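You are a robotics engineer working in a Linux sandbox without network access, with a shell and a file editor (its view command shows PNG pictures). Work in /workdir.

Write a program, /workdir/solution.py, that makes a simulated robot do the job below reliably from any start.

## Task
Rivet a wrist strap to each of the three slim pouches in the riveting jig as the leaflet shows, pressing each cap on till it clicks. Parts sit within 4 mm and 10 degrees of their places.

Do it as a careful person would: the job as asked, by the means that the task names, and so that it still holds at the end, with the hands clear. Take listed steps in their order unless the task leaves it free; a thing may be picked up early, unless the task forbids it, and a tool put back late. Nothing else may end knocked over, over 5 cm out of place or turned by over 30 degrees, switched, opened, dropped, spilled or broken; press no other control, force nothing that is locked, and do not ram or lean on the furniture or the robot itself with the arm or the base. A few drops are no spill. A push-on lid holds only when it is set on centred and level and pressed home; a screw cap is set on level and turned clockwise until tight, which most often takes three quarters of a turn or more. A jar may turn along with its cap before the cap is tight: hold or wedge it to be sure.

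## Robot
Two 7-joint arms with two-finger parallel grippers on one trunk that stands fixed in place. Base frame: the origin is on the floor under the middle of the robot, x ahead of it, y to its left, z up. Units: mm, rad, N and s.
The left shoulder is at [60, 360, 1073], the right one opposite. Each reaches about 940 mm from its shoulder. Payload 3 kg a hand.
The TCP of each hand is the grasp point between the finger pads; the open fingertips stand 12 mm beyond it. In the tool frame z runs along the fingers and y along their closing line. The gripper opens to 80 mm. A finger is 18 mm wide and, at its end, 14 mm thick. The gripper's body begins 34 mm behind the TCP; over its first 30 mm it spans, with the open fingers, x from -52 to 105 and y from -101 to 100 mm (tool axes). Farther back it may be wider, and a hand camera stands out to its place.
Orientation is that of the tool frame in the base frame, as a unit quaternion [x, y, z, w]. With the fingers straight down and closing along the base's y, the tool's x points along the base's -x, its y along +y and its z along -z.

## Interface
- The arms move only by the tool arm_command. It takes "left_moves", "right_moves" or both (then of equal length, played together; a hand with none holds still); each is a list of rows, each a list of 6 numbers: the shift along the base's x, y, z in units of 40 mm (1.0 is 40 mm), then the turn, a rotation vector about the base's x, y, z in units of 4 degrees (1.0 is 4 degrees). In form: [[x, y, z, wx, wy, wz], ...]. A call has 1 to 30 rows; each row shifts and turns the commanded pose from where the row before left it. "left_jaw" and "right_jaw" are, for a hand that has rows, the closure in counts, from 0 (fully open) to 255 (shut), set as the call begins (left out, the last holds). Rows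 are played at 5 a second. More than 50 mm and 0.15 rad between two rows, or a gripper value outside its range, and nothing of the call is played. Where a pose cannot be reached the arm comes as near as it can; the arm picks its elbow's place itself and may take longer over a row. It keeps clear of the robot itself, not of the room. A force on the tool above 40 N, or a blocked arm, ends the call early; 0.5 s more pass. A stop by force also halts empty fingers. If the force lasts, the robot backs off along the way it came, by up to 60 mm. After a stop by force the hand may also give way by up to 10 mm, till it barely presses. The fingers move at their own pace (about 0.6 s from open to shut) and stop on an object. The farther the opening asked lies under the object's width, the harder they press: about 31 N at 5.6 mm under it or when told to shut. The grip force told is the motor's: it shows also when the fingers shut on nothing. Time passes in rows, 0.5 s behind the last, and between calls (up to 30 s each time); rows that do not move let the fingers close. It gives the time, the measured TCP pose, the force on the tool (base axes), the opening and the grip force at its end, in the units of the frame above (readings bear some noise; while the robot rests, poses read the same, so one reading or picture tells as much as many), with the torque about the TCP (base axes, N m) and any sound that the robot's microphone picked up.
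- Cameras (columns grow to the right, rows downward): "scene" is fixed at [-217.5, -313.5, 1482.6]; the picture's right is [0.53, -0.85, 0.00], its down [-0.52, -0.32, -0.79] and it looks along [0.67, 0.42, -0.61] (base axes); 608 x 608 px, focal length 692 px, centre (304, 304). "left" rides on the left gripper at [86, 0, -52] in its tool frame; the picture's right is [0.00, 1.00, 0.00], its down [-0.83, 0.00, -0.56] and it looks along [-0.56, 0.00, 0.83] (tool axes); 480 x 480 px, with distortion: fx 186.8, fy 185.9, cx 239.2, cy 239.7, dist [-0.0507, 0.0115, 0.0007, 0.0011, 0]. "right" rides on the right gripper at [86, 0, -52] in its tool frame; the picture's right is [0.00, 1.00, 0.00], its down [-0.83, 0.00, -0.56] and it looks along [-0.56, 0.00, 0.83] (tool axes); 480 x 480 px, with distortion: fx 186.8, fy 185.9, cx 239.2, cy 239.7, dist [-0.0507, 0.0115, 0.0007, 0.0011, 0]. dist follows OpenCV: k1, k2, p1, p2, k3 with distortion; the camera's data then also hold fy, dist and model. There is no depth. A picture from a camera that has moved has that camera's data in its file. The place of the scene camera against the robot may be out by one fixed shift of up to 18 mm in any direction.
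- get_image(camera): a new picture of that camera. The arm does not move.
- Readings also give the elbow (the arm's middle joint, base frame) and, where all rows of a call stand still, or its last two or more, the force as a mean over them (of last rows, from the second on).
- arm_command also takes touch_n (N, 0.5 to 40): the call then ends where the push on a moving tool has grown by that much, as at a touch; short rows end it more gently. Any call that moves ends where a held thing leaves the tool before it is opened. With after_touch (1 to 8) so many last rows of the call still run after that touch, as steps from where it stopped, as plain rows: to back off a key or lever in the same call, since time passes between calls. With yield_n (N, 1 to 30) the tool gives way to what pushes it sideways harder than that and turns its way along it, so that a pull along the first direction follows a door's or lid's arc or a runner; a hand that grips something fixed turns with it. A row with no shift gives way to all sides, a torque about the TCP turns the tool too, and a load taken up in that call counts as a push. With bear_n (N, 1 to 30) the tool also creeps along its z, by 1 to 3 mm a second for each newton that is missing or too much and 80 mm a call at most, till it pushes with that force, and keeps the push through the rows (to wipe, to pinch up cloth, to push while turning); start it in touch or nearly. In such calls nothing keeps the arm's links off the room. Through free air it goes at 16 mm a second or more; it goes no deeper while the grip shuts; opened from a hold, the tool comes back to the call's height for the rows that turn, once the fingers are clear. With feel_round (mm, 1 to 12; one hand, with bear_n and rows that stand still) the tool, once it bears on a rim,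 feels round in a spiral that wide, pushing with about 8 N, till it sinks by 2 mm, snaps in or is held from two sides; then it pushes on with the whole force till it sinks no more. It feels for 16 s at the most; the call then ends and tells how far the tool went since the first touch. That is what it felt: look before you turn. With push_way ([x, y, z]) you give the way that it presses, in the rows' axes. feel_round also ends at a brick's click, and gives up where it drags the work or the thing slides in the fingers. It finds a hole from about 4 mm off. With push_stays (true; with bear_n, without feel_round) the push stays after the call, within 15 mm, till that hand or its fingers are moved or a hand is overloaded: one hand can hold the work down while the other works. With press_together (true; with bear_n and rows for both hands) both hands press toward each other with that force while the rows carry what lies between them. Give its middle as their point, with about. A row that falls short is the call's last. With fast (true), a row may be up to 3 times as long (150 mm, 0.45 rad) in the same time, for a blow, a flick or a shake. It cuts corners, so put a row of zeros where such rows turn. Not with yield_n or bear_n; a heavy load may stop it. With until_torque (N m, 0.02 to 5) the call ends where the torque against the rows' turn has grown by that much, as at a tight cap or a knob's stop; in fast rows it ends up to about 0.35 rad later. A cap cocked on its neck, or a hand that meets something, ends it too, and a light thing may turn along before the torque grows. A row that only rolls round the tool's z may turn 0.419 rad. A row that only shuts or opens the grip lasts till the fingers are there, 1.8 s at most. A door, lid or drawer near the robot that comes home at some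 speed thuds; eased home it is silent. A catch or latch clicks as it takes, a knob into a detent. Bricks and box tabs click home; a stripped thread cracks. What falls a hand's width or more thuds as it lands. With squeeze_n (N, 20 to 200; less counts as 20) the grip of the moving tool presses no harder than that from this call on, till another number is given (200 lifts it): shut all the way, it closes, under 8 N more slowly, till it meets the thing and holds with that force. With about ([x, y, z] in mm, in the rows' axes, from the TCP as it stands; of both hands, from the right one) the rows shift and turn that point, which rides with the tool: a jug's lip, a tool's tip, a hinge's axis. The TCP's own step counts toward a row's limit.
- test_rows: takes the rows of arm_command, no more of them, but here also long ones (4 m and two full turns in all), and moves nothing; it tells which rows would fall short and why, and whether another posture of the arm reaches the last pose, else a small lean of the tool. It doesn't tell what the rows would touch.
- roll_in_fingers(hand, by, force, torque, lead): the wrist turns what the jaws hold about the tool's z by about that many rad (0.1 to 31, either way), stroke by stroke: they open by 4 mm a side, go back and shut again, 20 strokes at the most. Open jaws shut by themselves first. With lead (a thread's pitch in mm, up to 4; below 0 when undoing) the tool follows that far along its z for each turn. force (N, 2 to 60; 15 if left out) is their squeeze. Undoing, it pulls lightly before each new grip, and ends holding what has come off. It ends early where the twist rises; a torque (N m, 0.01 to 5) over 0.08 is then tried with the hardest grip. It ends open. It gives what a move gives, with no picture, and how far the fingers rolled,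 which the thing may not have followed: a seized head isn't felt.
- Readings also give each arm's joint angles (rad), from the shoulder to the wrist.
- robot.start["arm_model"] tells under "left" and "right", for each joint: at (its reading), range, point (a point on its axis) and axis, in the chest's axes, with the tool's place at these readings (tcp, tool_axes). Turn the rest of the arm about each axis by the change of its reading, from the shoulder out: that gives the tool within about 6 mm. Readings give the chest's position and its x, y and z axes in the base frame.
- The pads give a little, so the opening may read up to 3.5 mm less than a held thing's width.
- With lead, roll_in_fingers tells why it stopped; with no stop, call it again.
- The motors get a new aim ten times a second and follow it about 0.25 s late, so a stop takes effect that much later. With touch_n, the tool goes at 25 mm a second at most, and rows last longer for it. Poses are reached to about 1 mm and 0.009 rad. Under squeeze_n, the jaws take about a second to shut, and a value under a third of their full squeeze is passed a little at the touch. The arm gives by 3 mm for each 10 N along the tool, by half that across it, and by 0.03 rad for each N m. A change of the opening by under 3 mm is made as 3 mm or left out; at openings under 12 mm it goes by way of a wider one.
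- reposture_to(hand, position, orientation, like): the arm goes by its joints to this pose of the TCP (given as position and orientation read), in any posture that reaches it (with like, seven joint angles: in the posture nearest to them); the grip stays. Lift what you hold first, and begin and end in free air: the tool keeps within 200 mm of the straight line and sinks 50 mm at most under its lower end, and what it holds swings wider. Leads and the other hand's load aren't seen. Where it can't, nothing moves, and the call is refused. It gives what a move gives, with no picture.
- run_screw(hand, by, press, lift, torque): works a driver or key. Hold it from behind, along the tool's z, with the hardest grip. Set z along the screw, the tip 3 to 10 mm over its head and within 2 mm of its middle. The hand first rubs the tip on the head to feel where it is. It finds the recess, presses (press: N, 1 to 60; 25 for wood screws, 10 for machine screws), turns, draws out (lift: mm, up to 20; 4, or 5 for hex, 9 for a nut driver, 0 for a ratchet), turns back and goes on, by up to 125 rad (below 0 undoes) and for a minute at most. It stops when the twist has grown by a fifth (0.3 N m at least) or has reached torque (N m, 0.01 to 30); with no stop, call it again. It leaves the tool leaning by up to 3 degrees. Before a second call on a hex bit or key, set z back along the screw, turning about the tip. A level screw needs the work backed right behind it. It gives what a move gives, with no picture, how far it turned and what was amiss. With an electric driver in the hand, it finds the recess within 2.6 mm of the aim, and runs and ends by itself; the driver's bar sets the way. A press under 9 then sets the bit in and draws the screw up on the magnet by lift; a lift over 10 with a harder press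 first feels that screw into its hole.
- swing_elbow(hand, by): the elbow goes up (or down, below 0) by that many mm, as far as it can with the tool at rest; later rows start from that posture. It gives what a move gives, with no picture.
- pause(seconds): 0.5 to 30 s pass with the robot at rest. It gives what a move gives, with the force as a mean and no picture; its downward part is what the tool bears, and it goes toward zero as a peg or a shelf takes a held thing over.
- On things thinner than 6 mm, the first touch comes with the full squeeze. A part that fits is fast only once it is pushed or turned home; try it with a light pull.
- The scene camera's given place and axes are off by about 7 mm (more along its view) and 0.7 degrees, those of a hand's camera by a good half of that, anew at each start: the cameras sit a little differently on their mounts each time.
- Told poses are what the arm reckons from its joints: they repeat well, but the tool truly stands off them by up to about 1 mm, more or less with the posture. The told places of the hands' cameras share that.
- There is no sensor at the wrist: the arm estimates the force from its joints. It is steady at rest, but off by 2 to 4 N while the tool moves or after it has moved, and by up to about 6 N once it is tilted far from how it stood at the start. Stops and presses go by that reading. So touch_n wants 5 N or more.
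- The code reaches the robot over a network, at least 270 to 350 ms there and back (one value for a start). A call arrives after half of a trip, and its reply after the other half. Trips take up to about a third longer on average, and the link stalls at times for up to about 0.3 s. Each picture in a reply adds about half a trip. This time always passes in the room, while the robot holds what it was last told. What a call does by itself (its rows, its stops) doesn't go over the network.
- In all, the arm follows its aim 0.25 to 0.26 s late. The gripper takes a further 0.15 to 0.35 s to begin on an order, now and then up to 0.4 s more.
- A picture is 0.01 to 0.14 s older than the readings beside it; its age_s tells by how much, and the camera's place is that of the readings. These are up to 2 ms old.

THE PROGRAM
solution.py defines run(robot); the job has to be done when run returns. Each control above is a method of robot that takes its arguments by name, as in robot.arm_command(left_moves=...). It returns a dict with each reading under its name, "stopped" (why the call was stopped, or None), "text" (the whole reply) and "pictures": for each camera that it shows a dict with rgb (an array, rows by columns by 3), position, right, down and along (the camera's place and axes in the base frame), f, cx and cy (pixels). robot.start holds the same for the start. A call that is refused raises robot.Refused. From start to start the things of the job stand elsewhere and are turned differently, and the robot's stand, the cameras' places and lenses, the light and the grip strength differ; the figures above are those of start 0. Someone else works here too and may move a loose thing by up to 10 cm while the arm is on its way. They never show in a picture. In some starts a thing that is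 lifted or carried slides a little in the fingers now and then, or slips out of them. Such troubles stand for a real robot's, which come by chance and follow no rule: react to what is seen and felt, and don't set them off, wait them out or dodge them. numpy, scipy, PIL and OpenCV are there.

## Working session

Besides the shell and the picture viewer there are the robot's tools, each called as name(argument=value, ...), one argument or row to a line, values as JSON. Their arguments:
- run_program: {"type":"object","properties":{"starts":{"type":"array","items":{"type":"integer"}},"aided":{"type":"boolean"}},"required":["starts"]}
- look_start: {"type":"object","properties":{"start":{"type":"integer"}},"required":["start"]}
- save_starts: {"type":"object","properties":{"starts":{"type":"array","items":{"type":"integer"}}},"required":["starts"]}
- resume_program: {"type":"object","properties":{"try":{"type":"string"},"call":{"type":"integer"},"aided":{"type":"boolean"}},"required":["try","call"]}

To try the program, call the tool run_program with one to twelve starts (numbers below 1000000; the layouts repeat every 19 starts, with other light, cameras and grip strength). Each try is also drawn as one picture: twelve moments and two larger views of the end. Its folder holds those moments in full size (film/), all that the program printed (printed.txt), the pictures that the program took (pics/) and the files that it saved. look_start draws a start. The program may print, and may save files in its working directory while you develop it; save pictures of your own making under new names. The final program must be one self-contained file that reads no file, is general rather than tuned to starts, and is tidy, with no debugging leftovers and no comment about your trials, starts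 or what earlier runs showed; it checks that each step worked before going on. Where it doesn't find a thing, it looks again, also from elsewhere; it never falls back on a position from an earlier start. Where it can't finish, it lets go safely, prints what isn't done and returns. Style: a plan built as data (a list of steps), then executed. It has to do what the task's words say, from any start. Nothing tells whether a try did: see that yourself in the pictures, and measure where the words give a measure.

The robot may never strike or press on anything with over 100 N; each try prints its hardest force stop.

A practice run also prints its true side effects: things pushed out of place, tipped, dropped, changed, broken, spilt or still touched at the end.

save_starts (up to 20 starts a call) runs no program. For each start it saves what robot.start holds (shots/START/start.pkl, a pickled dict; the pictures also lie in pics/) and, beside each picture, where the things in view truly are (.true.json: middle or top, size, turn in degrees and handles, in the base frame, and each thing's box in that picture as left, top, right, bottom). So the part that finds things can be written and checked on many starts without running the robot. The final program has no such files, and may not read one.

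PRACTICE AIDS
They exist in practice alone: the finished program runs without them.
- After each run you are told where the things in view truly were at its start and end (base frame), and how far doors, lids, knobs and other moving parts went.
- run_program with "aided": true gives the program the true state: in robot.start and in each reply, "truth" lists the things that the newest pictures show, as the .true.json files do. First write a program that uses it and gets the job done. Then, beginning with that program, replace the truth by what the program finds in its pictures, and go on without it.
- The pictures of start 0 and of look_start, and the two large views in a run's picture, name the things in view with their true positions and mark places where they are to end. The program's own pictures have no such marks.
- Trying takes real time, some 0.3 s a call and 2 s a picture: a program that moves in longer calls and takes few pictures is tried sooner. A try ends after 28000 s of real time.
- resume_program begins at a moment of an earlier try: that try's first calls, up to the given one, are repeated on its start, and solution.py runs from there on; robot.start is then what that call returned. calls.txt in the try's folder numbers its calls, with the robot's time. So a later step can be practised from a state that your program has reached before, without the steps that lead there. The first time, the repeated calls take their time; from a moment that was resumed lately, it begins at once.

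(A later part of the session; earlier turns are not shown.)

```bash
cd /workdir && cat src/h_job.py
```

```text
# ---------------------------------------------------------------- the work

PARKED = (330.0, 560.0, 1000.0)
OVERVIEWS = ((380, 165), (380, 400), (380, -80))
CALIBRATION_VIEWS = (((-85, 0, 200), 0, 0), ((-60, 30, 120), -30, 15), ((-110, -30, 110), 30, 0))
LEFT_VIEWS = ((-110, 260, 280), (-110, 460, 280))
RIGHT_VIEWS = ((-190, -60, 170), (-180, -240, 170), (-180, -410, 170), (0, -410, 170), (0, -260, 170))
BOARD_VIEWS = ((-140, 70, 200), (-140, -70, 200), (-20, 0, 200))
LIKELY = 0.4
SWEEPS = 3
FIRM = 6.5
PROBES = np.array([turn(0, 0, 137.5 * k) @ (0.5 * math.sqrt(k), 0, 0) for k in range(10)])
GLINT_SHIFT = np.array([0.4, 0.2])

Fitting = namedtuple('Fitting', 'seat lookout swoop shape spread doubt least edge snug stride rounds rise seen play')
Fitting.__doc__ = """How a part goes into the jig, where its `seat` is this high over the table. It is held at
`lookout` from there, which it comes down to from `swoop` higher, and measured by its `shape`, with this `spread`,
this `doubt` of its height and at `least` this support. Off centre it lands on an `edge` this high over the seat;
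within `snug` it is in. `stride` scales the probes, of which there are so many `rounds`. The open fingers
`rise`; then it must be `seen` with this support within `play` of its place."""
FITTINGS = {
    'post': Fitting(CUP_FLOOR, (0, 0, 23), 0, lambda eye, opening: head_shape(eye), FLAT, 1.0, 0.3,
                    2.5, 1.5, 1.6, 3, 25, 0.35, 1.5),
    'pouch': Fitting(PLATE[2], (17, 0, 29), 0, gripped_flap_shape, (2, 1, 0.7, FIXED, 1, 1.5), 0.01, 0.55,
                     12.5, 3.0, 1.0, 1, 30, 0.35, 2.5),
    'tab': Fitting(PLATE[2] + FLAP_TOP, (0, -20, 22), 18, lambda eye, opening: tab_shape(eye), (1, 1, FIXED, FIXED, 4, 2), 0.4, 0.35,
                   8.7, 2.5, 1.0, 3, 25, 0.2, 2.5),
    'cap': Fitting(CAP_RESTING, (4, 0, 18), 0, lambda eye, opening: gripped_cap_shape(eye), FLAT, 0.5, 0.5,
                   2.8, 1.2, 1.0, 3, 16, 0.6, 2.0),
}


def in_place(name, found, place):
    square = name in ('post', 'cap') or abs(yaw_of(inverse(place) @ found)) < 6
    return square and lean_of(found) < 8 and apart(found[:3, 3], place[:3, 3]) < FITTINGS[name].play


def around(name):
    """Places of the camera, from a spot on the table, for seeing a part that lies near it."""
    return np.array([(x, y, 260 if name == 'pouch' else 170) for x, y in ((-110, 60), (-110, -60), (-10, -60), (-10, 60))], float)


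def parked(hand):
    return np.array([PARKED[0], PARKED[1] * hand.side, PARKED[2], 0, 0])


class Job:
    """The steps of the plan and what they share. `done` holds the results of the steps so far."""

    def __init__(self, robot):
        self.left, self.right = self.hands = Hand(robot, 'left'), Hand(robot, 'right')
        self.active, self.room = None, None
        self.done, self.clicks_before = {}, {}
        self.lost, self.unsure, self.fallen, self.sweeps = [], [], set(), Counter()

    @property
    def clicks(self):
        return self.left.clicks + self.right.clicks

    # ------------------------------------------------------------ moving

    def park(self, hand):
        goal = parked(hand)
        if self.room:
            self.follow(hand, self.room.route(hand, goal, hand.opening, hand.load, hand.part))
        else:
            x, y, z, yaw, tilt = hand.pose
            hand.go((min(x, 380), y, max(z, PARKED[2]), yaw, tilt), goal)
        self.active = None

    def follow(self, hand, way, opening=None):
        """Go along a way; slowly, and minding any touch, where it runs close to the leaflet or the wall."""
        for goal in way:
            poses = np.linspace(hand.pose, goal, 2 + int(apart(hand.pose, goal) / 20))
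            gaps = self.room.gaps(hand, poses, hand.opening, hand.load, only_tall=True)
            for tight, run in itertools.groupby(zip(np.minimum(gaps[:-1], gaps[1:]) < 16, poses[1:]), lambda piece: piece[0]):
                options = {'step': 5, 'touch_n': 10} if tight else {'step': 20 if hand.part else 45}
                hand.go(list(run)[-1][1], opening=opening, **options)

    def travel(self, hand, goal, opening=None):
        """Go to a pose, with the other hand out of the way. An arm that has wound itself up is unwound."""
        if self.active not in (None, hand):
            self.park(self.active)
        for last in (False, True):
            if hand.twisted:
                self.park(hand)
                hand.untwist()
            self.active = hand
            try:
                return self.follow(hand, self.room.route(hand, goal, max(hand.opening, opening or 0), hand.load, hand.part), opening)
            except Trouble:
                if last or hand.dropped or not hand.twisted:
                    raise

    def hands_for(self, place):
        """Both hands, the handier one first."""
        return sorted(self.hands, key=lambda hand: apart(hand.shoulder, place) - 120 * (hand is self.active))

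    def able(self, station):
        """The hands that can work at a station."""
        return [hand for hand in self.hands if reach_margin(hand, np.r_[apply(self.room.anvil(station), (70, 0, 0)), 0, 0]) > 25]

    # ------------------------------------------------------------ looking

    def find_jig(self):
        for hand in self.hands:
            self.park(hand)
        for x, y in OVERVIEWS:
            self.left.go((x, y, PARKED[2], 0, 0))
            view = self.left.look()
            view.mount = NOMINAL_MOUNT @ nudge(locate_fingers(view).x)
            for found in spot_jig(view):
                self.room, self.active = Room(found.frame), self.left
                return
        raise Trouble('the jig is not in sight')

    def calibrate_camera(self, name):
        """The left hand also fixes the jig's place; the right one is then made to agree with it."""
        hand, views = getattr(self, name), []
        for (x, y, z), yaw, tilt in CALIBRATION_VIEWS:
            pose = camera_pose(apply(self.room.jig, (x, y * hand.side - 70 * (hand is self.right), z)), yaw * hand.side, tilt)
            pose[:2] += unit(hand.shoulder[:2] - pose[:2]) * max(0, 10 - reach_margin(hand, pose))
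            views += self.glance(hand, pose, OPEN)
        if len(views) < 2:
            raise Trouble(f'the {name} camera does not get near the jig')
        found = calibrate(hand, views, self.room.jig)
        note('calibrated', name, found.frame[:3, 3], found.support)
        if found.support < 0.45:
            raise Trouble(f'the {name} camera does not make out the jig')
        if hand is self.left:
            self.room.jig = found.frame
        else:
            shift = self.room.jig[:3, 3] - found.frame[:3, 3]
            hand.offset, hand.bias = hand.offset + shift, hand.bias + shift

    def glance(self, hand, pose, opening):
        """A list with the picture from a pose; it is empty if the hand does not get there."""
        try:
            self.travel(hand, pose, opening)
        except Trouble as trouble:
            note('glance', trouble)
            return []
        return [hand.look()]

    def look_over(self, places):
        """Pictures from above these places, or from as near to them as a hand gets."""
        views = []
        for place in places:
            for back, hand in itertools.product((0, 40, 80, 120, 160), self.hands_for(place)):
                pose = camera_pose(place - (back, 0, 0), 0)
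                if self.room.allows(hand, pose, OPEN, tall=25):
                    views += self.glance(hand, pose, OPEN)
                    break
        return views

    def look_closely(self, place, height, backs, count):
        """Up to so many pictures of a place, each from another side."""
        for hand in self.hands_for(place):
            poses, rays = [], []
            for back, yaw in itertools.product(backs, (0, 45, -45, 90, -90, 20, -20)):
                ray = turn(0, 0, yaw) @ (-back, 0, height)
                pose = camera_pose(place + ray, yaw)
                if len(poses) < count and all(unit(ray) @ other < 0.9 for other in rays) \
                        and not behind_leaflet(place + ray, place, self.room.jig) and self.room.allows(hand, pose, 30, low=8):
                    poses.append(pose)
                    rays.append(unit(ray))
            if poses:
                break
        return [view for pose in poses for view in self.glance(hand, pose, 30)]

    def examine(self, name, guess, views=(), least=None):
        """The frame of a part whose mark is near a guess, or None if there is none. Where the given
        pictures leave a doubt, closer ones are taken."""
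        def settle(these):
            starts = self.room.floors_near(guess) if name == 'post' and len(these) > 1 else [guess]
            return ranked(kind.settle(these, start) for start in starts)[0] if these else Found(guess, 0)

        kind, views = KINDS[name], best_views(views, guess[:3, 3], 3)
        if len(views) > 1 and name == 'post':
            found = settle(views)
            if found.support > 0.6 and lean_of(found.frame) < 1:
                return found.frame
        closer = self.look_closely(guess[:3, 3], kind.height, kind.backs, kind.views)
        found = settle(closer + views[:2] * (len(closer) == 1))
        note('examined', name, guess[:3, 3], '->', found.frame[:3, 3], round(yaw_of(found.frame)), round(lean_of(found.frame)), found.support)
        return found.frame if found.support >= (least or kind.least) else None

    def missing(self, name):
        return max(0, len(ANVIL_YS) - sum(part.kind == name and not part.doubted for part in self.room.parts))

    def gather(self, name, views):
        """Examine what looks like a part of this kind in the pictures, till none is missing."""
        def is_new(mark):
            return all(apart(mark, footprint(part)[:3, 3]) > 11 for part in self.room.parts if part.kind == name)

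        for guess, _ in KINDS[name].spot(views, self.room)[:self.missing(name) + 6]:
            place = self.examine(name, guess, views) if self.missing(name) and is_new(guess[:3, 3]) else None
            if place is not None and is_new(apply(place, KINDS[name].mark)):
                self.room.parts.append(Part(name, place))
                lay(self.room, self.room.parts[-1], place)

    def find_pouches(self):
        self.gather('pouch', self.look_over(apply(self.room.jig, LEFT_VIEWS)))

    def find_small_parts(self):
        room = self.room
        views = self.look_over(apply(room.jig, RIGHT_VIEWS))
        room.board = locate_board(views, room.jig)
        if room.board is None:
            raise Trouble('the board is not in sight')
        for y in BOARD_ROWS:
            room.parts += [Part('tab', room.board @ level(TAB_X, y, TAB_Z)), Part('cap', room.board @ level(CAP_X, y, CAP_Z))]
        self.gather('post', views)

    def follow_board(self):
        """Find the board anew. If it has moved, so has all that lies on it; tells whether it has."""
        room = self.room
        board = locate_board(self.look_over(room.board[:3, 3] + np.array(BOARD_VIEWS)), room.jig)
        note('board', board is not None and (board - room.board)[:3, 3])
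        if board is None or apart(board[:3, 3], room.board[:3, 3]) < 3 and abs(yaw_of(board) - yaw_of(room.board)) < 2:
            return False
        for part in filter(room.on_board, room.parts):
            part.frame = board @ inverse(room.board) @ part.frame
        room.board = board
        return True

    def scan(self, name, places):
        """Look for a missing part from these places. A pouch may first have to be pushed over."""
        views = self.look_over(places)
        self.gather(name, views)
        for place, _ in spot_standing(views, self.room)[:1] if name == 'pouch' and self.missing(name) else ():
            choice = choose_sweep(self.room, self.hands_for(place[:3, 3]), place)
            note('sweep', place[:3, 3], yaw_of(place), choice and choice[1:])
            if choice:
                hand, start, end = choice
                self.travel(hand, raised(start, 30), 0)
                hand.move(start, end, raised(end, 30), step=5, touch_n=8)
                self.gather(name, self.look_over(place[:3, 3] + around(name)))

    def search(self, name, last=None):
        """Look for a part that is missing: round where it last was, then all over the table."""
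        if self.missing(name) and last is not None:
            self.scan(name, np.r_[last[:2], self.room.table] + around(name))
        if self.missing(name) and self.sweeps[name] < SWEEPS:
            self.sweeps[name] += 1
            self.scan(name, apply(self.room.jig, [(x, y, around(name)[0, 2]) for y in span(560, -400, -160) for x in (-180, 0)]))

    def lose(self, part):
        self.room.parts.remove(part)
        self.lost.append(part)

    def find_again(self, part, least=None):
        """Take a closer look at where a part should be. Tells whether it is there."""
        place = self.examine(part.kind, footprint(part), least=least)
        if place is None:
            self.lose(part)
        else:
            lay(self.room, part, place)
        return place is not None

    # ------------------------------------------------------------ handling

    def pick(self, part, hand, grip):
        """Look at the part once more from above the grip, then take it and lift it."""
        room, kind, before = self.room, KINDS[part.kind], part.frame
        hover = room.way_out(hand, grip.pose, grip.opening, (), part)[-1]
        self.travel(hand, hover, grip.opening)
        upright = lean_of(part.frame) < 10
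        found = locate([hand.look()], kind.shape, part.frame, kind.spread if upright else (0.7, 0.7, 0.7, FIXED, FIXED, FIXED), 4 * upright)
        if found.support >= LIKELY:
            part.frame = found.frame
        elif room.on_board(part) and self.follow_board():
            raise Trouble('the board has been moved')
        elif self.find_again(part) and apart(part.position, before[:3, 3]) < 3 and part.frame[:3, 2] @ before[:3, 2] > 0.97:
            part.frame = frame(part.position, before[:3, :3]) if part.kind in ('post', 'cap') else part.frame
            self.travel(hand, hover, grip.opening)
        else:
            raise Trouble(f'a {part.kind} was no longer where it had been')
        change = part.frame @ inverse(before)
        pose = np.r_[apply(change, grip.pose[:3])[:2], grip.pose[2], grip.pose[3] + yaw_of(change), grip.pose[4]]
        way = room.way_out(hand, pose, grip.opening, (), part)
        part.spent.append((hand, pose))
        part.doubted = len(part.spent) > 1
        if not way:
            raise Trouble(f'no room round the {part.kind}')
        hand.move(*way[::-1], step=5, touch_n=8)
        if hand.short_of(pose) > 2.5:
            raise Trouble(f'the fingers met something beside the {part.kind}')
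        if not pose[4] and pose[2] - FINGERTIP < room.floor(pose[:3], part) + 1.5:
            hand.move(raised(pose, -3), step=1, touch_n=5)
        hand.set_jaws(0 if part.kind == 'post' else grip.width - FIRM, 4)
        if abs(hand.opening - grip.width) > 2 + 0.03 * grip.width and not (grip.grade and max(2, grip.width - 4.5) < hand.opening < grip.width + 10):
            hand.set_jaws(grip.opening)
            self.follow(hand, way[1:])
            self.find_again(part)
            raise Trouble(f'the fingers did not get the {part.kind}')
        hand.take(part, grip, kind.centre)
        part.spent, part.doubted = [], False
        self.follow(hand, (room.way_out(hand, hand.pose, hand.opening, hand.load, part) or way)[1:])

    def release(self, hand, place, rise=25):
        """Open the fingers and draw them up from the part, which should now lie at this place."""
        part = hand.give_up()
        part.frame = place
        hand.set_jaws(hand.grip.opening + 2)
        hand.go(withdrawn(hand.pose, rise), step=8)
        return part

    def set_down(self, hand, able):
        """Put what the hand holds on a free spot and see how it came to lie. What falls over is looked for anew."""
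        pose, rest = choose_rest(self.room, hand, self.hands_for(hand.pose), able)
        hand.part.spent.append((hand, pose))
        self.travel(hand, raised(pose, 25))
        hand.move(raised(pose, -6), step=1.5, touch_n=6)
        part = self.release(hand, rest)
        if is_flipping(pose):
            self.lose(part)
        else:
            self.find_again(part)

    def slide(self, part, hand, pose, shift):
        """Press on a part with the shut fingers and draw it along."""
        part.spent.append((hand, pose))
        self.travel(hand, raised(pose, 10), 0)
        hand.set_jaws(0)
        hand.move(raised(pose, -8), step=1.5, touch_n=5)
        hand.move(hand.pose + shift, step=3, bear_n=7)
        hand.go(raised(hand.pose, 20), step=8)
        part.frame = frame(shift[:3]) @ part.frame
        self.find_again(part)

    def loose(self, name, station, doubted=False):
        """The loose parts of a kind, the nearest to a station first; if some lie on the jig, only these."""
        parts = [part for part in self.room.parts if (part.kind, part.state, part.doubted) == (name, 'loose', doubted)]
        in_the_way = [part for part in parts if (np.abs(apply(inverse(self.room.jig), part.position)[:2]) < PLATE[:2]).all()]
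        return sorted(in_the_way or parts, key=lambda part: apart(part.position, self.room.anvil(station)[:3, 3]))

    def choose(self, parts, station):
        """The part that is easiest to get for a station, with its hand and grip; else None."""
        for limit, part in itertools.product((5, 15, math.inf), parts):
            choice = choose_grip(self.room, part, self.hands_for(part.position), self.able(station), limit, part.spent)
            if choice:
                return (part, *choice)
        return None

    def make_room(self, part, station):
        """Slide a part that cannot be taken where it lies, or else doubt it. The board would slide along with it."""
        slides = part.kind != 'post' and len(part.spent) < 3 and not self.room.on_board(part)
        choice = slides and choose_slide(self.room, part, self.hands_for(part.position), self.able(station))
        note('slide', part.kind, part.position, choice and choice[1:])
        if choice:
            self.slide(part, *choice)
        else:
            part.doubted = True

    def fetch(self, name, station):
        """Get a part of this kind into a hand, gripped as the jig needs it."""
        for _ in range(8):
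            self.recover()
            if not self.loose(name, station):
                self.search(name)
            parts = self.loose(name, station)
            choice = self.choose(parts or self.loose(name, station, True), station)
            if choice:
                part, hand, grip = choice
                note('grip', name, part.position, hand.name, grip)
                self.pick(part, hand, grip)
                if grip.grade == 0:
                    return hand
                self.set_down(hand, self.able(station))
            elif parts:
                self.make_room(parts[0], station)
            else:
                break
        raise Trouble(f'no {name} can be got at')

    def undo(self, name, station):
        """Note that a part has to be fitted anew."""
        part = self.done.pop((name, station))
        part.state = 'loose'
        self.unsure.append(part)

    def recover(self):
        """Clear up after trouble: put down what is still in the fingers and look for what is gone."""
        for hand in self.hands:
            if hand.dropped:
                self.fallen.add(hand.part.kind)
                self.lose(hand.give_up())
            elif hand.part:
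                self.set_down(hand, self.hands)
        while self.unsure:
            self.find_again(self.unsure.pop())
        while self.lost:
            part = self.lost.pop()
            self.search(part.kind, footprint(part)[:3, 3])

    # ------------------------------------------------------------ assembling

    def over(self, hand, place):
        """The pose that brings the held part's origin to a place, square to the jig."""
        twist = wrap(yaw_of(hand.tool @ hand.held) - hand.pose[3]) if hand.part.kind in ('pouch', 'tab') else 0
        return pose_at(place, hand.held[:3, 3], yaw_of(self.room.jig) - twist)

    def remeasure(self, hand, view, fitting, height_known):
        """Find in a picture how the part sits in the fingers. The picture gives only the line on
        which it lies; unless its height is known, take the point nearest to where it was thought to be."""
        guess = view.tool @ hand.held
        found = locate([view], lambda eye: fitting.shape(eye, view.opening), guess, fitting.spread, 3)
        if found.support < fitting.least:
            raise Trouble(f'the {hand.part.kind} does not sit in the fingers as it should')
        ray = found.frame[:3, 3] - view.camera[:3, 3]
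        weighted = ray / np.square((0.5, 0.5, 0.01 if height_known else fitting.doubt))
        found.frame[:3, 3] -= ray * (weighted @ (found.frame - guess)[:3, 3]) / (weighted @ ray)
        hand.held = inverse(view.tool) @ found.frame

    def height_over(self, hand, place):
        """How far the held part, where the fingers have it, is above this height."""
        height = hand.pose[2] - inverse(hand.held)[2, 3] - place[2]
        note('height', hand.part.kind, round(height, 1), 'off', apply(hand.tool, hand.held[:3, 3])[:2] - place[:2], hand.name)
        return height

    def thread(self, hand, seat, fitting):
        """Lower the held part to its seat; where it lands on an edge, try again close by. Tells whether
        it came down. If not, the touches have shown how high it sits in the fingers."""
        edge, heights = fitting.edge, []
        hand.go(self.over(hand, seat + (0, 0, edge + 8)), step=8)
        for probe in PROBES * fitting.stride:
            hand.go(self.over(hand, seat + probe + (0, 0, max([edge, *heights]) + 3)), step=2)
            hand.move(self.over(hand, seat + probe - (0, 0, 3)), step=1.2, touch_n=5)
            height = self.height_over(hand, seat)
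            if fitting.snug <= height < edge - 4:
                hand.move(raised(hand.pose, -edge / 2), step=1, touch_n=7)
                height = self.height_over(hand, seat)
            if height < fitting.snug:
                return True
            heights.append(height)
            hand.go(raised(hand.pose, max(edge, *heights) + 3 - height), step=5)
        hand.go(raised(hand.pose, 8), step=5)
        hand.held[2, 3] += (np.median(heights) - edge) * (fitting.rounds > 1)
        return False

    def confirm(self, part, place):
        """Take a closer look at a part that should lie at this place in the jig."""
        part.state = 'loose'
        if not (self.find_again(part, FITTINGS[part.kind].seen) and in_place(part.kind, part.frame, place)):
            raise Trouble(f'the {part.kind} does not lie in its place')
        part.state = 'fitted'
        return part

    def leave(self, hand, place, fitting):
        """Let go of the held part and make sure that it lies in its place."""
        part = self.release(hand, place, fitting.rise)
        found = locate([hand.look()], KINDS[part.kind].shape, place, KINDS[part.kind].spread)
        part.state = 'fitted'
        return part if found.support >= fitting.seen and in_place(part.kind, found.frame, place) else self.confirm(part, place)

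    def sight(self, view, name, station):
        """Where in a picture a station takes this part: the anvil's cup, or else the post."""
        anvil = self.room.anvil(station)
        if name == 'post':
            return locate([view], anvil_shape, anvil, FLAT, 3).frame[:2, 3]
        post = self.done['post', station].frame
        if name != 'pouch':
            low = PLATE[2] + FLAP_TOP + TAB_THICK * (name == 'cap') - CUP_FLOOR
            found = locate([view], lambda eye: stem_shape(eye, low), post, (0.6, 0.6, FIXED, FIXED, FIXED, FIXED), 0, (2.5, 1.5, 1.5))
        elif cup_is_empty(view, anvil):
            self.undo('post', station)
            raise Trouble('the post is no longer in its anvil')
        else:
            found = locate([view], post_shape, post, FLAT)
        return found.frame[:2, 3] + GLINT_SHIFT

    def fit_part(self, name, station):
        """Fetch a part, measure it in the fingers and against the station, lower it there and leave it.
        A pouch that has fallen may have knocked another one off its post."""
        if name == 'tab' and 'pouch' in self.fallen:
            pouch = self.done.pop(('pouch', station))
            self.done['pouch', station] = self.confirm(pouch, pouch.frame)
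        hand, fitting = self.fetch(name, station), FITTINGS[name]
        seat = np.r_[self.room.anvil(station)[:2, 3], self.room.table + fitting.seat]
        self.clicks_before[station] = self.clicks
        for count in range(fitting.rounds):
            self.travel(hand, self.over(hand, seat + fitting.lookout + (0, 0, fitting.swoop)))
            if fitting.swoop:
                hand.go(self.over(hand, seat + fitting.lookout), step=10)
            view = hand.look()
            seat[:2] = self.sight(view, name, station)
            self.remeasure(hand, view, fitting, count > 0)
            if self.thread(hand, seat, fitting):
                return self.leave(hand, level(*seat, yaw_of(self.room.jig)), fitting)
        raise Trouble(f'the {name} does not go into its place')

    def press_cap(self, station):
        cap = self.done['cap', station]
        hand = [hand for hand in self.hands_for(cap.position) if hand in self.able(station)][0]
        top = pose_at(cap.position + (0, 0, CAP_TOP), (0, 0, FINGERTIP), yaw_of(self.room.jig))
        self.travel(hand, raised(top, 7), 0)
        hand.set_jaws(0)
        hand.move(raised(top, -4), step=1, touch_n=5)
        note('press touch', hand.pose[2] - self.room.table)
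        pushed = 0.0
        while self.clicks == self.clicks_before[station] and pushed < 24 and hand.reading('force')[2] < 32:
            hand.send([(0, 0, -1.5 / 40, 0, 0, 0), STILL])
            pushed += 1.5
        note('pressed', self.clicks - self.clicks_before[station], pushed, hand.reading('force'))
        hand.send([(0, 0, (pushed + 16) / 160, 0, 0, 0)] * 4)
        if self.clicks == self.clicks_before[station]:
            self.undo('cap', station)
            raise Trouble('the cap did not click')

    def clear_hands(self):
        if self.active:
            self.park(self.active)
```

```bash
cd /workdir && cat src/y_plan.py dev/final.py dev/t115.py && cat src/d_hand.py
```

```text
# ---------------------------------------------------------------- the plan

Step = namedtuple('Step', 'key title action arguments needs')
Step.__doc__ = """`key` names the step's result; `needs` is the key of an earlier step."""
STATIONS = {2: 'left', 1: 'middle', 0: 'right'}
TRIES = 6


def fit_step(name, station, title, needs):
    return Step((name, station), title.format(STATIONS[station]), Job.fit_part, (name, station), needs)


PLAN = [
    Step('jig', 'find the jig', Job.find_jig, (), None),
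    Step('left camera', 'calibrate the left camera', Job.calibrate_camera, ('left',), 'jig'),
    Step('pouches', 'find the pouches', Job.find_pouches, (), 'left camera'),
    Step('right camera', 'calibrate the right camera', Job.calibrate_camera, ('right',), 'pouches'),
    Step('small parts', 'find the posts, tabs and caps', Job.find_small_parts, (), 'right camera'),
    *[fit_step('post', n, 'set a post into the {} anvil', 'small parts') for n in STATIONS],
    *[fit_step('pouch', n, 'lay a pouch over the {} post', ('post', n)) for n in STATIONS],
    *[fit_step('tab', n, 'lay a strap tab over the {} post', ('pouch', n)) for n in STATIONS],
    *[step for n in STATIONS for step in (
        fit_step('cap', n, 'set a cap on the {} post', ('tab', n)),
        Step(('rivet', n), f'press the {STATIONS[n]} cap till it clicks', Job.press_cap, (n,), ('cap', n)))],
    Step('clear', 'clear the hands', Job.clear_hands, (), None),
]


def next_step(job, failures):
    """The first step that can be done now. One that has failed three times waits for the others."""
    ready = [step for step in PLAN if step.key not in job.done and failures[step.key] < TRIES and step.needs in (None, *job.done)]
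    return min(ready, key=lambda step: failures[step.key] // 3, default=None)


def attempt(job, robot, step):
    """Do a step; tells whether it worked."""
    job.done.pop('clear', None)
    try:
        job.recover()
        job.done[step.key] = step.action(job, *step.arguments)
    except (Trouble, robot.Refused, ValueError, cv2.error) as trouble:
        print(f'{step.title}: {trouble}')
    return step.key in job.done


def run(robot):
    job, failures = Job(robot), Counter()
    while step := next_step(job, failures):
        failures[step.key] += not attempt(job, robot, step)
    for hand in job.hands:
        hand.let_go()
    undone = [step.title for step in PLAN if step.key not in job.done]
    print('Not done: ' + '; '.join(undone) if undone else 'All three straps are riveted.')
import glob, re, py_compile
text = ''.join(open(p).read() for p in sorted(glob.glob('/workdir/src/[a-y]_*.py')))
text = re.sub(r'\n *note\(.*\)(?=\n)', '', text)
text = text.replace("        except Trouble as trouble:\n            return []", "        except Trouble:\n            return []")
text = text.replace("""        height = hand.pose[2] - inverse(hand.held)[2, 3] - place[2]
        return height
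""", """        return hand.pose[2] - inverse(hand.held)[2, 3] - place[2]
""")
text = re.sub(r'\n{2,}(# -{64})', r'\n\n\n\1', text).rstrip('\n') + '\n'
assert 'note(' not in text
open('/workdir/solution.py', 'w').write(text)
py_compile.compile('/workdir/solution.py', doraise=True)
print(len(text.splitlines()), 'lines')
from ov import *
from multiprocessing import Pool
np.set_printoptions(precision=1,suppress=True,linewidth=200)
def check(view,guess):
    shape=lambda eye: gripped_flap_shape(eye,view.opening)
    start=best_shift([view],shape,guess,span(-30,30,1)[:,None]*guess[:3,0]).frame
    found=locate([view],shape,start,(3,1,3,1,3,1.5),2,(3,3,2,2,1.5,1.5))
    return found.support,*apply(inverse(guess),found.frame[:3,3]),lean_of(inverse(guess)@found.frame)
def one(p):
    try: D=pickle.load(open(p+'/log.pkl','rb'))
    except Exception: return []
    out=[]
    for f in D['fits']:
        if f['shape']=='<lambda>' and tuple(f['spread'])[:3]==(2,1,0.7):
            i,m,o=f['views'][0]; v=getview(D,i,m,o,f['tools'][0])
            out.append((p.split('/')[-1],i,round(f['support'],2),check(v,f['guess'])))
    return out
if __name__=='__main__':
    with Pool(2) as P: R=sum(P.map(one,sorted(glob.glob('/workdir/runs/02[5-9]_*')+glob.glob('/workdir/runs/0[34]*_*'))),[])
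    A=np.array([r[3] for r in R]); print(len(A)); np.set_printoptions(precision=2); print(np.percentile(A,[0,2,10,50,90,98,100],axis=0))
    for r in R:
        s,x,y,z,l=r[3]
        if s<0.65 or abs(x)>3.5 or l>2.6: print(r[0],r[1],r[2],np.round(r[3],2))


# ---------------------------------------------------------------- the hands

class Trouble(Exception):
    """A step did not go as planned and has to be tried anew."""


OPEN = 80.0
STILL = np.zeros(6)
EASY_POSTURE = [-0.64, -0.6, 0.0, 2.8, 0.0, 0.9, -0.64]


class Hand:
    """One arm with its gripper and camera. Poses are (x, y, z, yaw, tilt). `offset` makes the two
    arms agree on places; `held` is the frame, in the tool's, of the `part` in the fingers."""

    def __init__(self, robot, name):
        self.robot, self.name = robot, name
        self.side = 1 if name == 'left' else -1
        self.shoulder = np.array([60.0, 360.0 * self.side, 1073.0])
        self.mount = NOMINAL_MOUNT
        self.offset, self.bias = np.zeros(3), np.zeros(3)
        self.part, self.grip, self.held = None, None, None
        self.reply, self.clicks = robot.start, 0
        self.angles = np.zeros(2)
        self.adopt_orientation()
        self.setback = self.told_setback(robot.start['pictures'][name])

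    def told_setback(self, picture):
        """By how much the told camera is off its drawn place along its view, beyond the arm's own error."""
        along = apply(inverse(self.tool @ NOMINAL_MOUNT), picture['position'])[2]
        return along if abs(along) > 1.5 else 0.0

    def reading(self, what):
        return np.array(self.reply[f'{self.name}_{what}'], float)

    @property
    def tool(self):
        return frame(self.reading('position') + self.bias, Rotation.from_quat(self.reading('orientation')).as_matrix())

    @property
    def pose(self):
        return np.r_[self.tool[:3, 3], self.angles]

    @property
    def opening(self):
        return float(self.reading('gripper_width'))

    @property
    def load(self):
        return placed(self.held, SOLIDS[self.part.kind]) if self.part else []

    @property
    def dropped(self):
        return self.part is not None and self.opening < max(self.grip.width - 4, self.grip.width / 2)

    @property
    def twisted(self):
        """Whether the upper arm has rolled so far that its joints may run into their ends."""
        return abs(self.reading('joint angles')[2]) > 1.3

    def short_of(self, pose):
        return np.linalg.norm(self.pose[:3] - pose[:3])

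    def untwist(self):
        here = {what: self.reading(what).tolist() for what in ('position', 'orientation')}
        self.reply = self.robot.reposture_to(hand=self.name, like=EASY_POSTURE, **here)
        self.adopt_orientation()

    def adopt_orientation(self):
        """Take the measured orientation for the commanded one, as the robot does after a stop."""
        self.aim = self.tool[:3, :3]
        yaw = heading(self.aim[:, 1]) - 90
        upright = turn(0, 0, -yaw) @ self.aim
        self.angles = np.array([self.angles[0] + wrap(yaw - self.angles[0]), -math.degrees(math.asin(upright[0, 2]))])

    def send(self, rows, opening=None, **options):
        options[f'{self.name}_moves'] = [[float(v) for v in row] for row in rows]
        if opening is not None:
            options[f'{self.name}_jaw'] = int(round(np.clip(255 * (1 - opening / OPEN), 0, 255)))
        self.reply = self.robot.arm_command(**options)
        self.clicks += 'snap' in str(self.reply.get('heard'))
        return self.reply['stopped']

    def move(self, *poses, step=45.0, opening=None, **options):
        """Go through the poses in straight lines. Gives the reason if the robot stopped early."""
        here, axes, plan = self.pose, self.aim, []
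        for pose in poses:
            change = np.array(pose, float) - here
            count = max(1, math.ceil(np.linalg.norm(change[:3]) / step), math.ceil(np.linalg.norm(change[3:]) / 7.5))
            for k in range(1, count + 1):
                between = here + change * k / count
                spin = Rotation.from_matrix(tool_frame(between)[:3, :3] @ axes.T).as_rotvec(degrees=True)
                spin = unit(spin) * min(np.linalg.norm(spin), 8.4)
                axes = turn(*spin) @ axes
                plan.append((np.r_[change[:3] / count / 40, spin / 4], between[3:], axes))
            here = here + change
        for first in range(0, len(plan), 30):
            chunk = plan[first:first + 30]
            stopped = self.send([row for row, _, _ in chunk], opening, **options)
            self.angles, self.aim = chunk[-1][1:]
            if Rotation.from_matrix(self.aim.T @ self.tool[:3, :3]).magnitude() > 0.03:
                self.adopt_orientation()
            if self.part and stopped and 'left the tool' in stopped:
                self.send([STILL] * 3)
            if self.dropped:
                raise Trouble(f'the {self.part.kind} slipped out of the fingers')
            if stopped:
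                return stopped
        return None

    def go(self, *poses, **options):
        """A move through free air."""
        stopped = self.move(*poses, **options)
        if not stopped and self.short_of(poses[-1]) > 3:
            stopped = self.send([STILL] * 3)
        if not stopped and 3 < self.short_of(poses[-1]) < 15:
            stopped = self.move(poses[-1], **options)
        if stopped or self.short_of(poses[-1]) > 4:
            raise Trouble(f'the {self.name} arm did not arrive ({stopped or "out of reach"})')

    def set_jaws(self, opening, rows=3):
        self.send([STILL] * rows, opening)

    def take(self, part, grip, centre):
        """Note that the fingers hold a part. In shutting they have drawn its centre between
        them, and have turned a lying post along their pads."""
        self.part, self.held, part.state = part, inverse(self.tool) @ part.frame, 'held'
        self.grip = grip._replace(width=self.opening)
        if part.kind == 'post' and lean_of(part.frame) > 70:
            self.held = level(0, 0, 0, 90 - (heading(self.held[:3, 2]) + 90) % 180) @ self.held
        self.held[1, 3] -= apply(self.held, centre)[1]

    def give_up(self):
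        """Note that the part is no longer held, and give it."""
        part, self.part = self.part, None
        part.frame, part.state, part.spent = self.tool @ self.held, 'loose', []
        return part

    def let_go(self):
        """As a last resort, lower what is still held till it rests, and leave it there."""
        if self.part:
            self.give_up()
            above = self.pose
            self.move(np.r_[above[:2], TABLE_ABOUT, above[3:]], step=4, touch_n=6)
            self.set_jaws(self.grip.opening)
            self.move(raised(above, 20), step=8, touch_n=10)

    def look(self):
        picture = self.robot.get_image(camera=self.name)['pictures'][self.name]
        view = View(picture, self.mount, self.opening)
        view.tool[:3, 3] += self.offset - self.setback * np.array(picture['along'])
        self.bias = view.tool[:3, 3] - self.reading('position')
        return view


def raised(pose, by):
    return np.array(pose, float) + (0, 0, by, 0, 0)


def pose_at(place, point, yaw, tilt=0.0):
    """The pose that brings a point of the tool's frame to a place."""
    return np.r_[place - apply(tool_frame((0, 0, 0, yaw, tilt)), point), yaw, tilt]


def camera_pose(place, yaw, tilt=0.0):
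    return pose_at(place, NOMINAL_MOUNT[:3, 3], yaw, tilt)


def calibrate(hand, views, jig):
    """Fit the camera's mount and the jig's place together. The fingers tie the camera to the
    tool; the jig, seen from several sides, gives the camera's true direction."""
    first = np.median([locate_fingers(view).x for view in views], axis=0)
    for view in views:
        view.mount = NOMINAL_MOUNT @ nudge(first)
    shifts = grid(span(-18, 18, 1), span(-18, 18, 1), [0])
    jig = ranked(best_shift(views, jig_shape, jig @ level(0, 0, 0, yaw), shifts) for yaw in span(-3, 3, 1))[0].frame
    sights = [Sight(view, jig_shape, lambda x, view=view: inverse(view.tool @ NOMINAL_MOUNT @ nudge(x)) @ jig @ level(*x[6:]))
              for view in views]
    sights += [Sight(view, lambda eye, view=view: finger_outline(view.opening),
                     lambda x: inverse(NOMINAL_MOUNT @ nudge(x)), False) for view in views]
    result = fit(sights, (*first, 0, 0, 0, 0), (3, 3, 3, 1, 1, 1, 8, 8, 4, 3), (6, 4, 3, 2, 1.5, 1.5))
    hand.mount = NOMINAL_MOUNT @ nudge(result.x)
    return Found(jig @ level(*result.x[6:]), min(result.support))
```

```bash
cd /workdir && cat src/a_geometry.py src/e_room.py
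```

```text
"""Rivet a wrist strap to each of three pouches in the riveting jig.

The leaflet's order is kept: posts into the anvils, pouches over the posts,
strap tabs over the posts, caps pressed on. Every part is found and measured
by fitting its outline to the hand cameras' pictures. Lengths are in mm and
angles in degrees.
"""
import copy
import itertools
import math
from collections import Counter, namedtuple

import cv2
import numpy as np
from scipy.spatial.transform import Rotation


# ---------------------------------------------------------------- geometry

def frame(position=(0, 0, 0), axes=None):
    result = np.eye(4)
    result[:3, 3] = position
    if axes is not None:
        result[:3, :3] = axes
    return result


def turn(*vector):
    """Rotation matrix of a rotation vector."""
    return cv2.Rodrigues(np.radians(np.array(vector, float)))[0]


def level(x, y, z, yaw=0.0):
    return frame((x, y, z), turn(0, 0, yaw))


def nudge(six):
    """Frame of a small shift and rotation vector."""
    return frame(six[:3], turn(*six[3:6]))


def inverse(f):
    return frame(-f[:3, :3].T @ f[:3, 3], f[:3, :3].T)


def apply(f, points):
    return np.asarray(points, float) @ f[:3, :3].T + f[:3, 3]


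def unit(v):
    return v / np.maximum(np.linalg.norm(v, axis=-1, keepdims=True), 1e-9)


def wrap(angle):
    return (angle + 180.0) % 360.0 - 180.0


def heading(v):
    return math.degrees(math.atan2(v[1], v[0]))


def yaw_of(f):
    return heading(f[:3, 0])


def lean_of(f):
    """Angle of the frame's z axis from the vertical."""
    return math.degrees(math.acos(np.clip(f[2, 2], -1, 1)))


def apart(a, b):
    """Horizontal distance."""
    return math.hypot(a[0] - b[0], a[1] - b[1])


def span(low, high, step):
    return np.linspace(low, high, int(round((high - low) / step)) + 1)


def corners(low, high):
    return np.array(list(itertools.product(*zip(low, high))), float)


FINGERS_DOWN = np.diag([-1.0, 1.0, -1.0])


def tool_frame(pose):
    """Frame of a pose (x, y, z, yaw, tilt). At yaw 0 the camera is on the
    robot's side of the hand; a positive tilt raises the camera."""
    return frame(pose[:3], turn(0, 0, pose[3]) @ FINGERS_DOWN @ turn(0, pose[4], 0))




# ---------------------------------------------------------------- keeping clear
# A solid is a list of boxes; a box is the frame at its middle and its half sizes.

def box(low, high, base=np.eye(4)):
    low, high = np.array(low, float), np.array(high, float)
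    return base @ frame((low + high) / 2), np.abs(high - low) / 2


def placed(base, solid):
    return [(base @ middle, half) for middle, half in solid]


def bottom(solid):
    return min(middle[2, 3] - np.abs(middle[2, :3]) @ half for middle, half in solid)


def round_box(radius, low, high):
    """An upright cylinder, as the four boxes that make up an octagon."""
    return [box((-radius, -0.415 * radius, low), (radius, 0.415 * radius, high), level(0, 0, 0, yaw)) for yaw in (0, 45, 90, 135)]


LEAFLET = frame((112, 0, 0), turn(0, 21.3, 0))
LEAFLET_HALF = 210.0
TALL_THINGS = [
    box((-1, -LEAFLET_HALF, 0), (4, LEAFLET_HALF, 320), LEAFLET),
    box((0, -120, 0), (130, 120, 320), LEAFLET),
    box((233, -2000, -500), (900, 2000, 2000)),
    box((187, -2000, -500), (900, -485, 2000)),
]
TABLE = [box((TABLE_TOP[0][0], TABLE_TOP[1][0], -50), (TABLE_TOP[0][1], TABLE_TOP[1][1], 0))]
JIG_SOLID = [box((-PLATE[0], -PLATE[1], 0), PLATE), box((112, -LEAFLET_HALF, 0), (233, LEAFLET_HALF, 4))] + [
    part for y in ANVIL_YS for part in (
        box((ANVIL_X - 10, y - 10, 0), (ANVIL_X + 10, y + 10, ANVIL_TOP)), box((-101, y - 12, 0), (-82, y + 12, 28)),
        box((75, y - 25, 0), (81, y - 19, 28)), box((75, y + 42, 0), (81, y + 48, 28)))]
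BOARD_SOLID = [box((-BOARD[0], -BOARD[1], 0), BOARD)] + [
    part for y in BOARD_ROWS for part in (
        box((CAP_X - 4, y - 4, 0), (CAP_X + 4, y + 4, CAP_Z + 3)), box((-96, y - 8, 0), (TAB_X - 3, y + 8, TAB_Z)),
        box((-6, y - 9, 0), (12, y + 9, BOARD[2] + 2)))]
SOLIDS = {
    'post': [box((-6, -6, 0), (6, 6, POST_HEAD)), box((-2, -2, 0), (2, 2, POST_LENGTH))],
    'pouch': [box((x, POUCH_LOW[1], POUCH_HIGH[2] - top), (end, POUCH_HIGH[1], top))
              for x, end, top in ((25, POUCH_HIGH[0], POUCH_HIGH[2]), (POUCH_LOW[0], 14, FLAP_TOP), (14, 25, 17))],
    'tab': [box((-14, -11, 0), (11, 11, TAB_THICK)), box((-55, -9, 0), (-14, 9, 5)), box((-100, -10, -14), (-55, 10, 5)),
            box((-125, -18, -21), (-100, 18, -10)), box((-164, -18, -21), (-125, 18, -20))],
    'cap': [box((-6.6, -6.6, 0), (6.6, 6.6, 7))],
}
FLAT_BOXES = {'post': 0, 'pouch': 3, 'tab': 1, 'cap': 0}
HAND_SOLID = [
    box((-20, -103, -107), (20, 103, -34)), box((-32, -32, -112), (32, 32, -88)),
    box((-52, -17, -81), (-20, 17, -44)),
    box((77, -13, -83), (112, 13, -48)), box((20, -6, -101), (80, 6, -70)),
    box((-31, -93, -153), (31, -30, -110)), box((-7, 30, -128), (7, 104, -106)),
] + round_box(45, -300, -110)
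SIDESTEPS = ((0, 0), (15, 0), (35, 0), (0, 25), (0, 50), (5, 75), (0, 100))
FINGER_STEPS = ((9, 0, 14.3, -6, FINGERTIP), (10.5, 7, 21, -18, -6), (10.5, 10, 30, -36, -18))
WRIST_BACK, WRIST_OFFSET, WRIST_HALF = 207.0, 88.0, (58.0, 135.0, 58.0)


def finger_solid(opening):
    return [box((-x, side * (opening / 2 + inner), top), (x, side * (opening / 2 + outer), tip))
            for x, inner, outer, top, tip in FINGER_STEPS for side in (1, -1)]


def hand_solid(opening):
    return HAND_SOLID + finger_solid(opening)


def wrist_frame(hand, tool):
    """Where the forearm ends; y runs along the axis of the joint there."""
    flange = apply(tool, (0, 0, -WRIST_BACK))
    axis = unit(np.cross(tool[:3, 2], (hand.shoulder - flange) * (1, 1, 0)))
    inward = np.cross(axis, tool[:3, 2])
    return frame(flange + WRIST_OFFSET * inward, np.c_[inward, axis, tool[:3, 2]])


def is_flipping(pose):
    """Whether the fingers are nearly level, as for tipping a pouch over."""
    return pose[4] < -50


def reach_margin(hand, pose):
    """How much the elbow and the wrist have to spare in this pose; below zero it is out of reach.
    Nearly level fingers cannot point away from the shoulder."""
    arm = wrist_frame(hand, tool_frame(pose))[:3, 3] - hand.shoulder
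    length, twist = np.linalg.norm(arm), (pose[3] - heading(arm)) * hand.side
    sideways = 3 * (abs(twist) - 55) if is_flipping(pose) else math.inf
    return min(length - 215, 695 - length, 3 * (twist + 200), 3 * (110 - twist), sideways)


def separation(frames, halves, solid):
    """For each of a stack of solids a lower bound on its distance from another solid."""
    others, sizes = np.array([middle for middle, _ in solid]), np.array([half for _, half in solid])
    axes = frames[:, :, None, :3, :3].swapaxes(-1, -2)
    cosines = axes @ others[:, :3, :3]
    offset = (axes @ (others[:, :3, 3] - frames[:, :, None, :3, 3])[..., None])[..., 0]
    a, b, spread = halves[:, None, :, None], sizes[:, None, :], np.abs(cosines)
    faces = np.maximum(np.abs(offset) - a[..., 0] - (spread * b).sum(-1),
                       np.abs((offset[..., None] * cosines).sum(-2)) - sizes - (spread * a).sum(-2))
    one, two = [1, 2, 0], [2, 0, 1]
    edges = (np.abs(offset[..., two, None] * cosines[..., one, :] - offset[..., one, None] * cosines[..., two, :])
             - a[..., one, :] * spread[..., two, :] - a[..., two, :] * spread[..., one, :]
             - b[..., one] * spread[..., two] - b[..., two] * spread[..., one]) / np.sqrt(np.maximum(1 - spread ** 2, 1e-4))
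    return np.maximum(faces.max(-1), np.where(spread < 0.999, edges, -np.inf).max((-1, -2))).min((1, 2))


def near(solid, point, distance):
    """The boxes of a solid that come within a horizontal distance of a point."""
    return [(middle, half) for middle, half in solid if apart(middle[:3, 3], point) - np.linalg.norm(half) < distance]


def distinct(way):
    return way[:1] + [b for a, b in zip(way, way[1:]) if np.linalg.norm(b - a) > 0.01]


class Part:
    """A loose thing as last seen. `state` is 'loose', 'held' or 'fitted'; `spent` lists the poses in which
    taking it or setting it down failed. A part that cannot be taken is `doubted`: it may be something else."""

    def __init__(self, kind, place):
        self.kind, self.frame, self.state = kind, place, 'loose'
        self.spent, self.doubted = [], False

    @property
    def position(self):
        return self.frame[:3, 3]

    @property
    def solid(self):
        return placed(self.frame, SOLIDS[self.kind])


class Room:
    """What stands in the hands' way."""

    def __init__(self, jig):
        self.jig, self.board, self.parts = jig, None, []

    @property
    def table(self):
        return self.jig[2, 3]

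    def anvil(self, station):
        return self.jig @ level(ANVIL_X, ANVIL_YS[station], ANVIL_TOP)

    def on_board(self, part):
        return self.board is not None and (np.abs(apply(inverse(self.board), part.position)[:2]) < BOARD[:2]).all()

    def solids(self, but=None):
        """What lies on the table, each with the number of its first boxes that a part can rest on."""
        solids = [(placed(self.jig, JIG_SOLID), 1)] + ([(placed(self.board, BOARD_SOLID), 1)] if self.board is not None else [])
        return solids + [(part.solid, FLAT_BOXES[part.kind]) for part in self.parts if part is not but and part.state != 'held']

    def things(self, but=None):
        return [piece for solid, _ in self.solids(but) for piece in solid]

    def fixtures(self):
        """The small things that rise from the floor."""
        return [piece for solid, flat in self.solids() for piece in solid[flat:]]

    def floor(self, points, but=None):
        """Height of the table or of the flat thing on it under each point."""
        height = np.full(np.shape(points)[:-1], self.table)
        for middle, half in (piece for solid, flat in self.solids(but) for piece in solid[:flat]):
            over = (np.abs(apply(inverse(middle), points)[..., :2]) < half[:2]).all(-1)
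            height = np.where(over, np.maximum(height, middle[2, 3] + half[2]), height)
        return height

    def floors_near(self, place):
        """A place, and beside it one on each other floor that is close by."""
        disc = place[:3, 3] + np.vstack([circle((0, 0, 0), radius, ANY, 24)[:, :3] for radius in (4, 8)])
        heights = self.floor(disc)
        return [place] + [level(*disc[heights == z, :2].mean(0), z) for z in np.unique(heights) if abs(z - place[2, 3]) > 3]

    def gaps(self, hand, poses, opening, load=(), but=None, only_tall=False):
        """For each pose the distance from the tall things, and from the table and what lies on it."""
        solid = hand_solid(opening) + list(load)
        tools = np.array([tool_frame(pose) for pose in poses])
        frames = tools[:, None] @ np.array([middle for middle, _ in solid])
        frames = np.concatenate([frames, [[wrist_frame(hand, tool)] for tool in tools]], 1)
        halves = np.array([half for _, half in solid] + [WRIST_HALF])
        tall = separation(frames, halves, placed(self.jig, TALL_THINGS))
        if only_tall:
            return tall
        bottoms = frames[..., 2, 3] - (np.abs(frames[..., 2, :3]) * halves).sum(-1) - self.table
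        low = bottoms.min(1) - LOW_THINGS_TOP
        close = low < 10
        if close.any():
            deep = bottoms.min(0) < LOW_THINGS_TOP + 10
            places = frames[close][:, deep, :3, 3].reshape(-1, 3)
            centre = places.mean(0)
            radius = max(apart(centre, place) for place in places) + np.linalg.norm(halves[deep], axis=1).max() + 10
            low[close] = separation(frames[close][:, deep], halves[deep], placed(self.jig, TABLE) + near(self.things(but), centre, radius))
        return tall, np.minimum(low, 10)

    def passes(self, hand, way, opening, load, but, needs):
        """Whether the hand keeps the needed gaps all along a way."""
        for a, b in zip(way, way[1:]):
            count = 2 + int(max(np.linalg.norm((b - a)[:3]) / 10, np.abs(b - a)[3:].max() / 4))
            poses = np.linspace(a, b, count)
            tall, low = self.gaps(hand, poses, opening, load, but)
            if tall.min() < needs[0] or low.min() < needs[1] or min(reach_margin(hand, pose) for pose in poses) < needs[2]:
                return False
        return True

    def needs(self, hand, poses, opening, load, but):
        """The gaps to keep near these poses: the usual ones, or less where they leave no more."""
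        tall, low = self.gaps(hand, poses, opening, load, but)
        return min(20, tall.min() - 1.5), min(3.5, low.min() - 0.5), min(-10, *(reach_margin(hand, pose) - 5 for pose in poses))

    def way_out(self, hand, pose, opening, load=(), but=None):
        """Poses that lead from a pose up to the height for crossing, from where the hand can draw back."""
        tall, low, reach = self.needs(hand, [pose], opening, load, but)
        outward = math.copysign(1, pose[1] - self.jig[1, 3])
        rise = self.table + LOW_THINGS_TOP + 6 - bottom(placed(tool_frame(pose), hand_solid(opening) + list(load)))
        rise = rise if rise > 2 else 0.0
        for squeeze, (back, aside), first in itertools.product((0, 3.5), SIDESTEPS, (rise, min(rise, 13))):
            beside = pose + (-back, aside * outward, 0, 0, 0)
            way = [pose, raised(pose, first), raised(beside, first), raised(beside, rise)]
            drawn = np.r_[min(beside[0], self.jig[0, 3] + 20), way[-1][1:]]
            if self.passes(hand, [way[-1], drawn], opening, load, but, (tall - squeeze, low, -math.inf)) \
                    and self.passes(hand, way, opening, load, but, (tall - squeeze, low, reach)):
                return distinct(way)
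        return None

    def allows(self, hand, pose, opening, load=(), but=None, tall=20, low=2.5):
        """Whether the hand can get to a pose with these gaps; the one below it may be 3 mm less."""
        if reach_margin(hand, pose) < 15:
            return False
        gaps = self.gaps(hand, [pose, raised(pose, 3)], opening, load, but)
        return gaps[0].min() >= tall and gaps[1][1] >= low and self.way_out(hand, pose, opening, load, but) is not None

    def route(self, hand, goal, opening, load=(), but=None):
        """Poses that lead from where the hand is to the goal, over the things and round the leaflet."""
        out, back = self.way_out(hand, hand.pose, opening, load, but), self.way_out(hand, goal, opening, load, but)
        if out and back:
            needs = self.needs(hand, [out[0], out[-1], back[0], back[-1]], opening, load, but)
            if apart(out[0], goal) < 40 and self.passes(hand, [out[0], goal], opening, load, but, needs):
                return [goal]
            for lift, limit in itertools.product((0, 20, 60), (math.inf, 60, 20, -20, -60, -110)):
                ends = [np.r_[min(pose[0], self.jig[0, 3] + limit), raised(pose, lift)[1:]] for pose in (out[-1], back[-1])]
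                for bend in ([], [np.r_[self.jig[0, 3] - 20, np.mean(ends, 0)[1:]]]):
                    way = [out[-1], ends[0], *bend, ends[1], back[-1]]
                    if self.passes(hand, way, opening, load, but, needs):
                        return distinct(out + way[1:-1] + back[::-1])[1:] or [goal]
        raise Trouble(f'no clear way for the {hand.name} arm')
```

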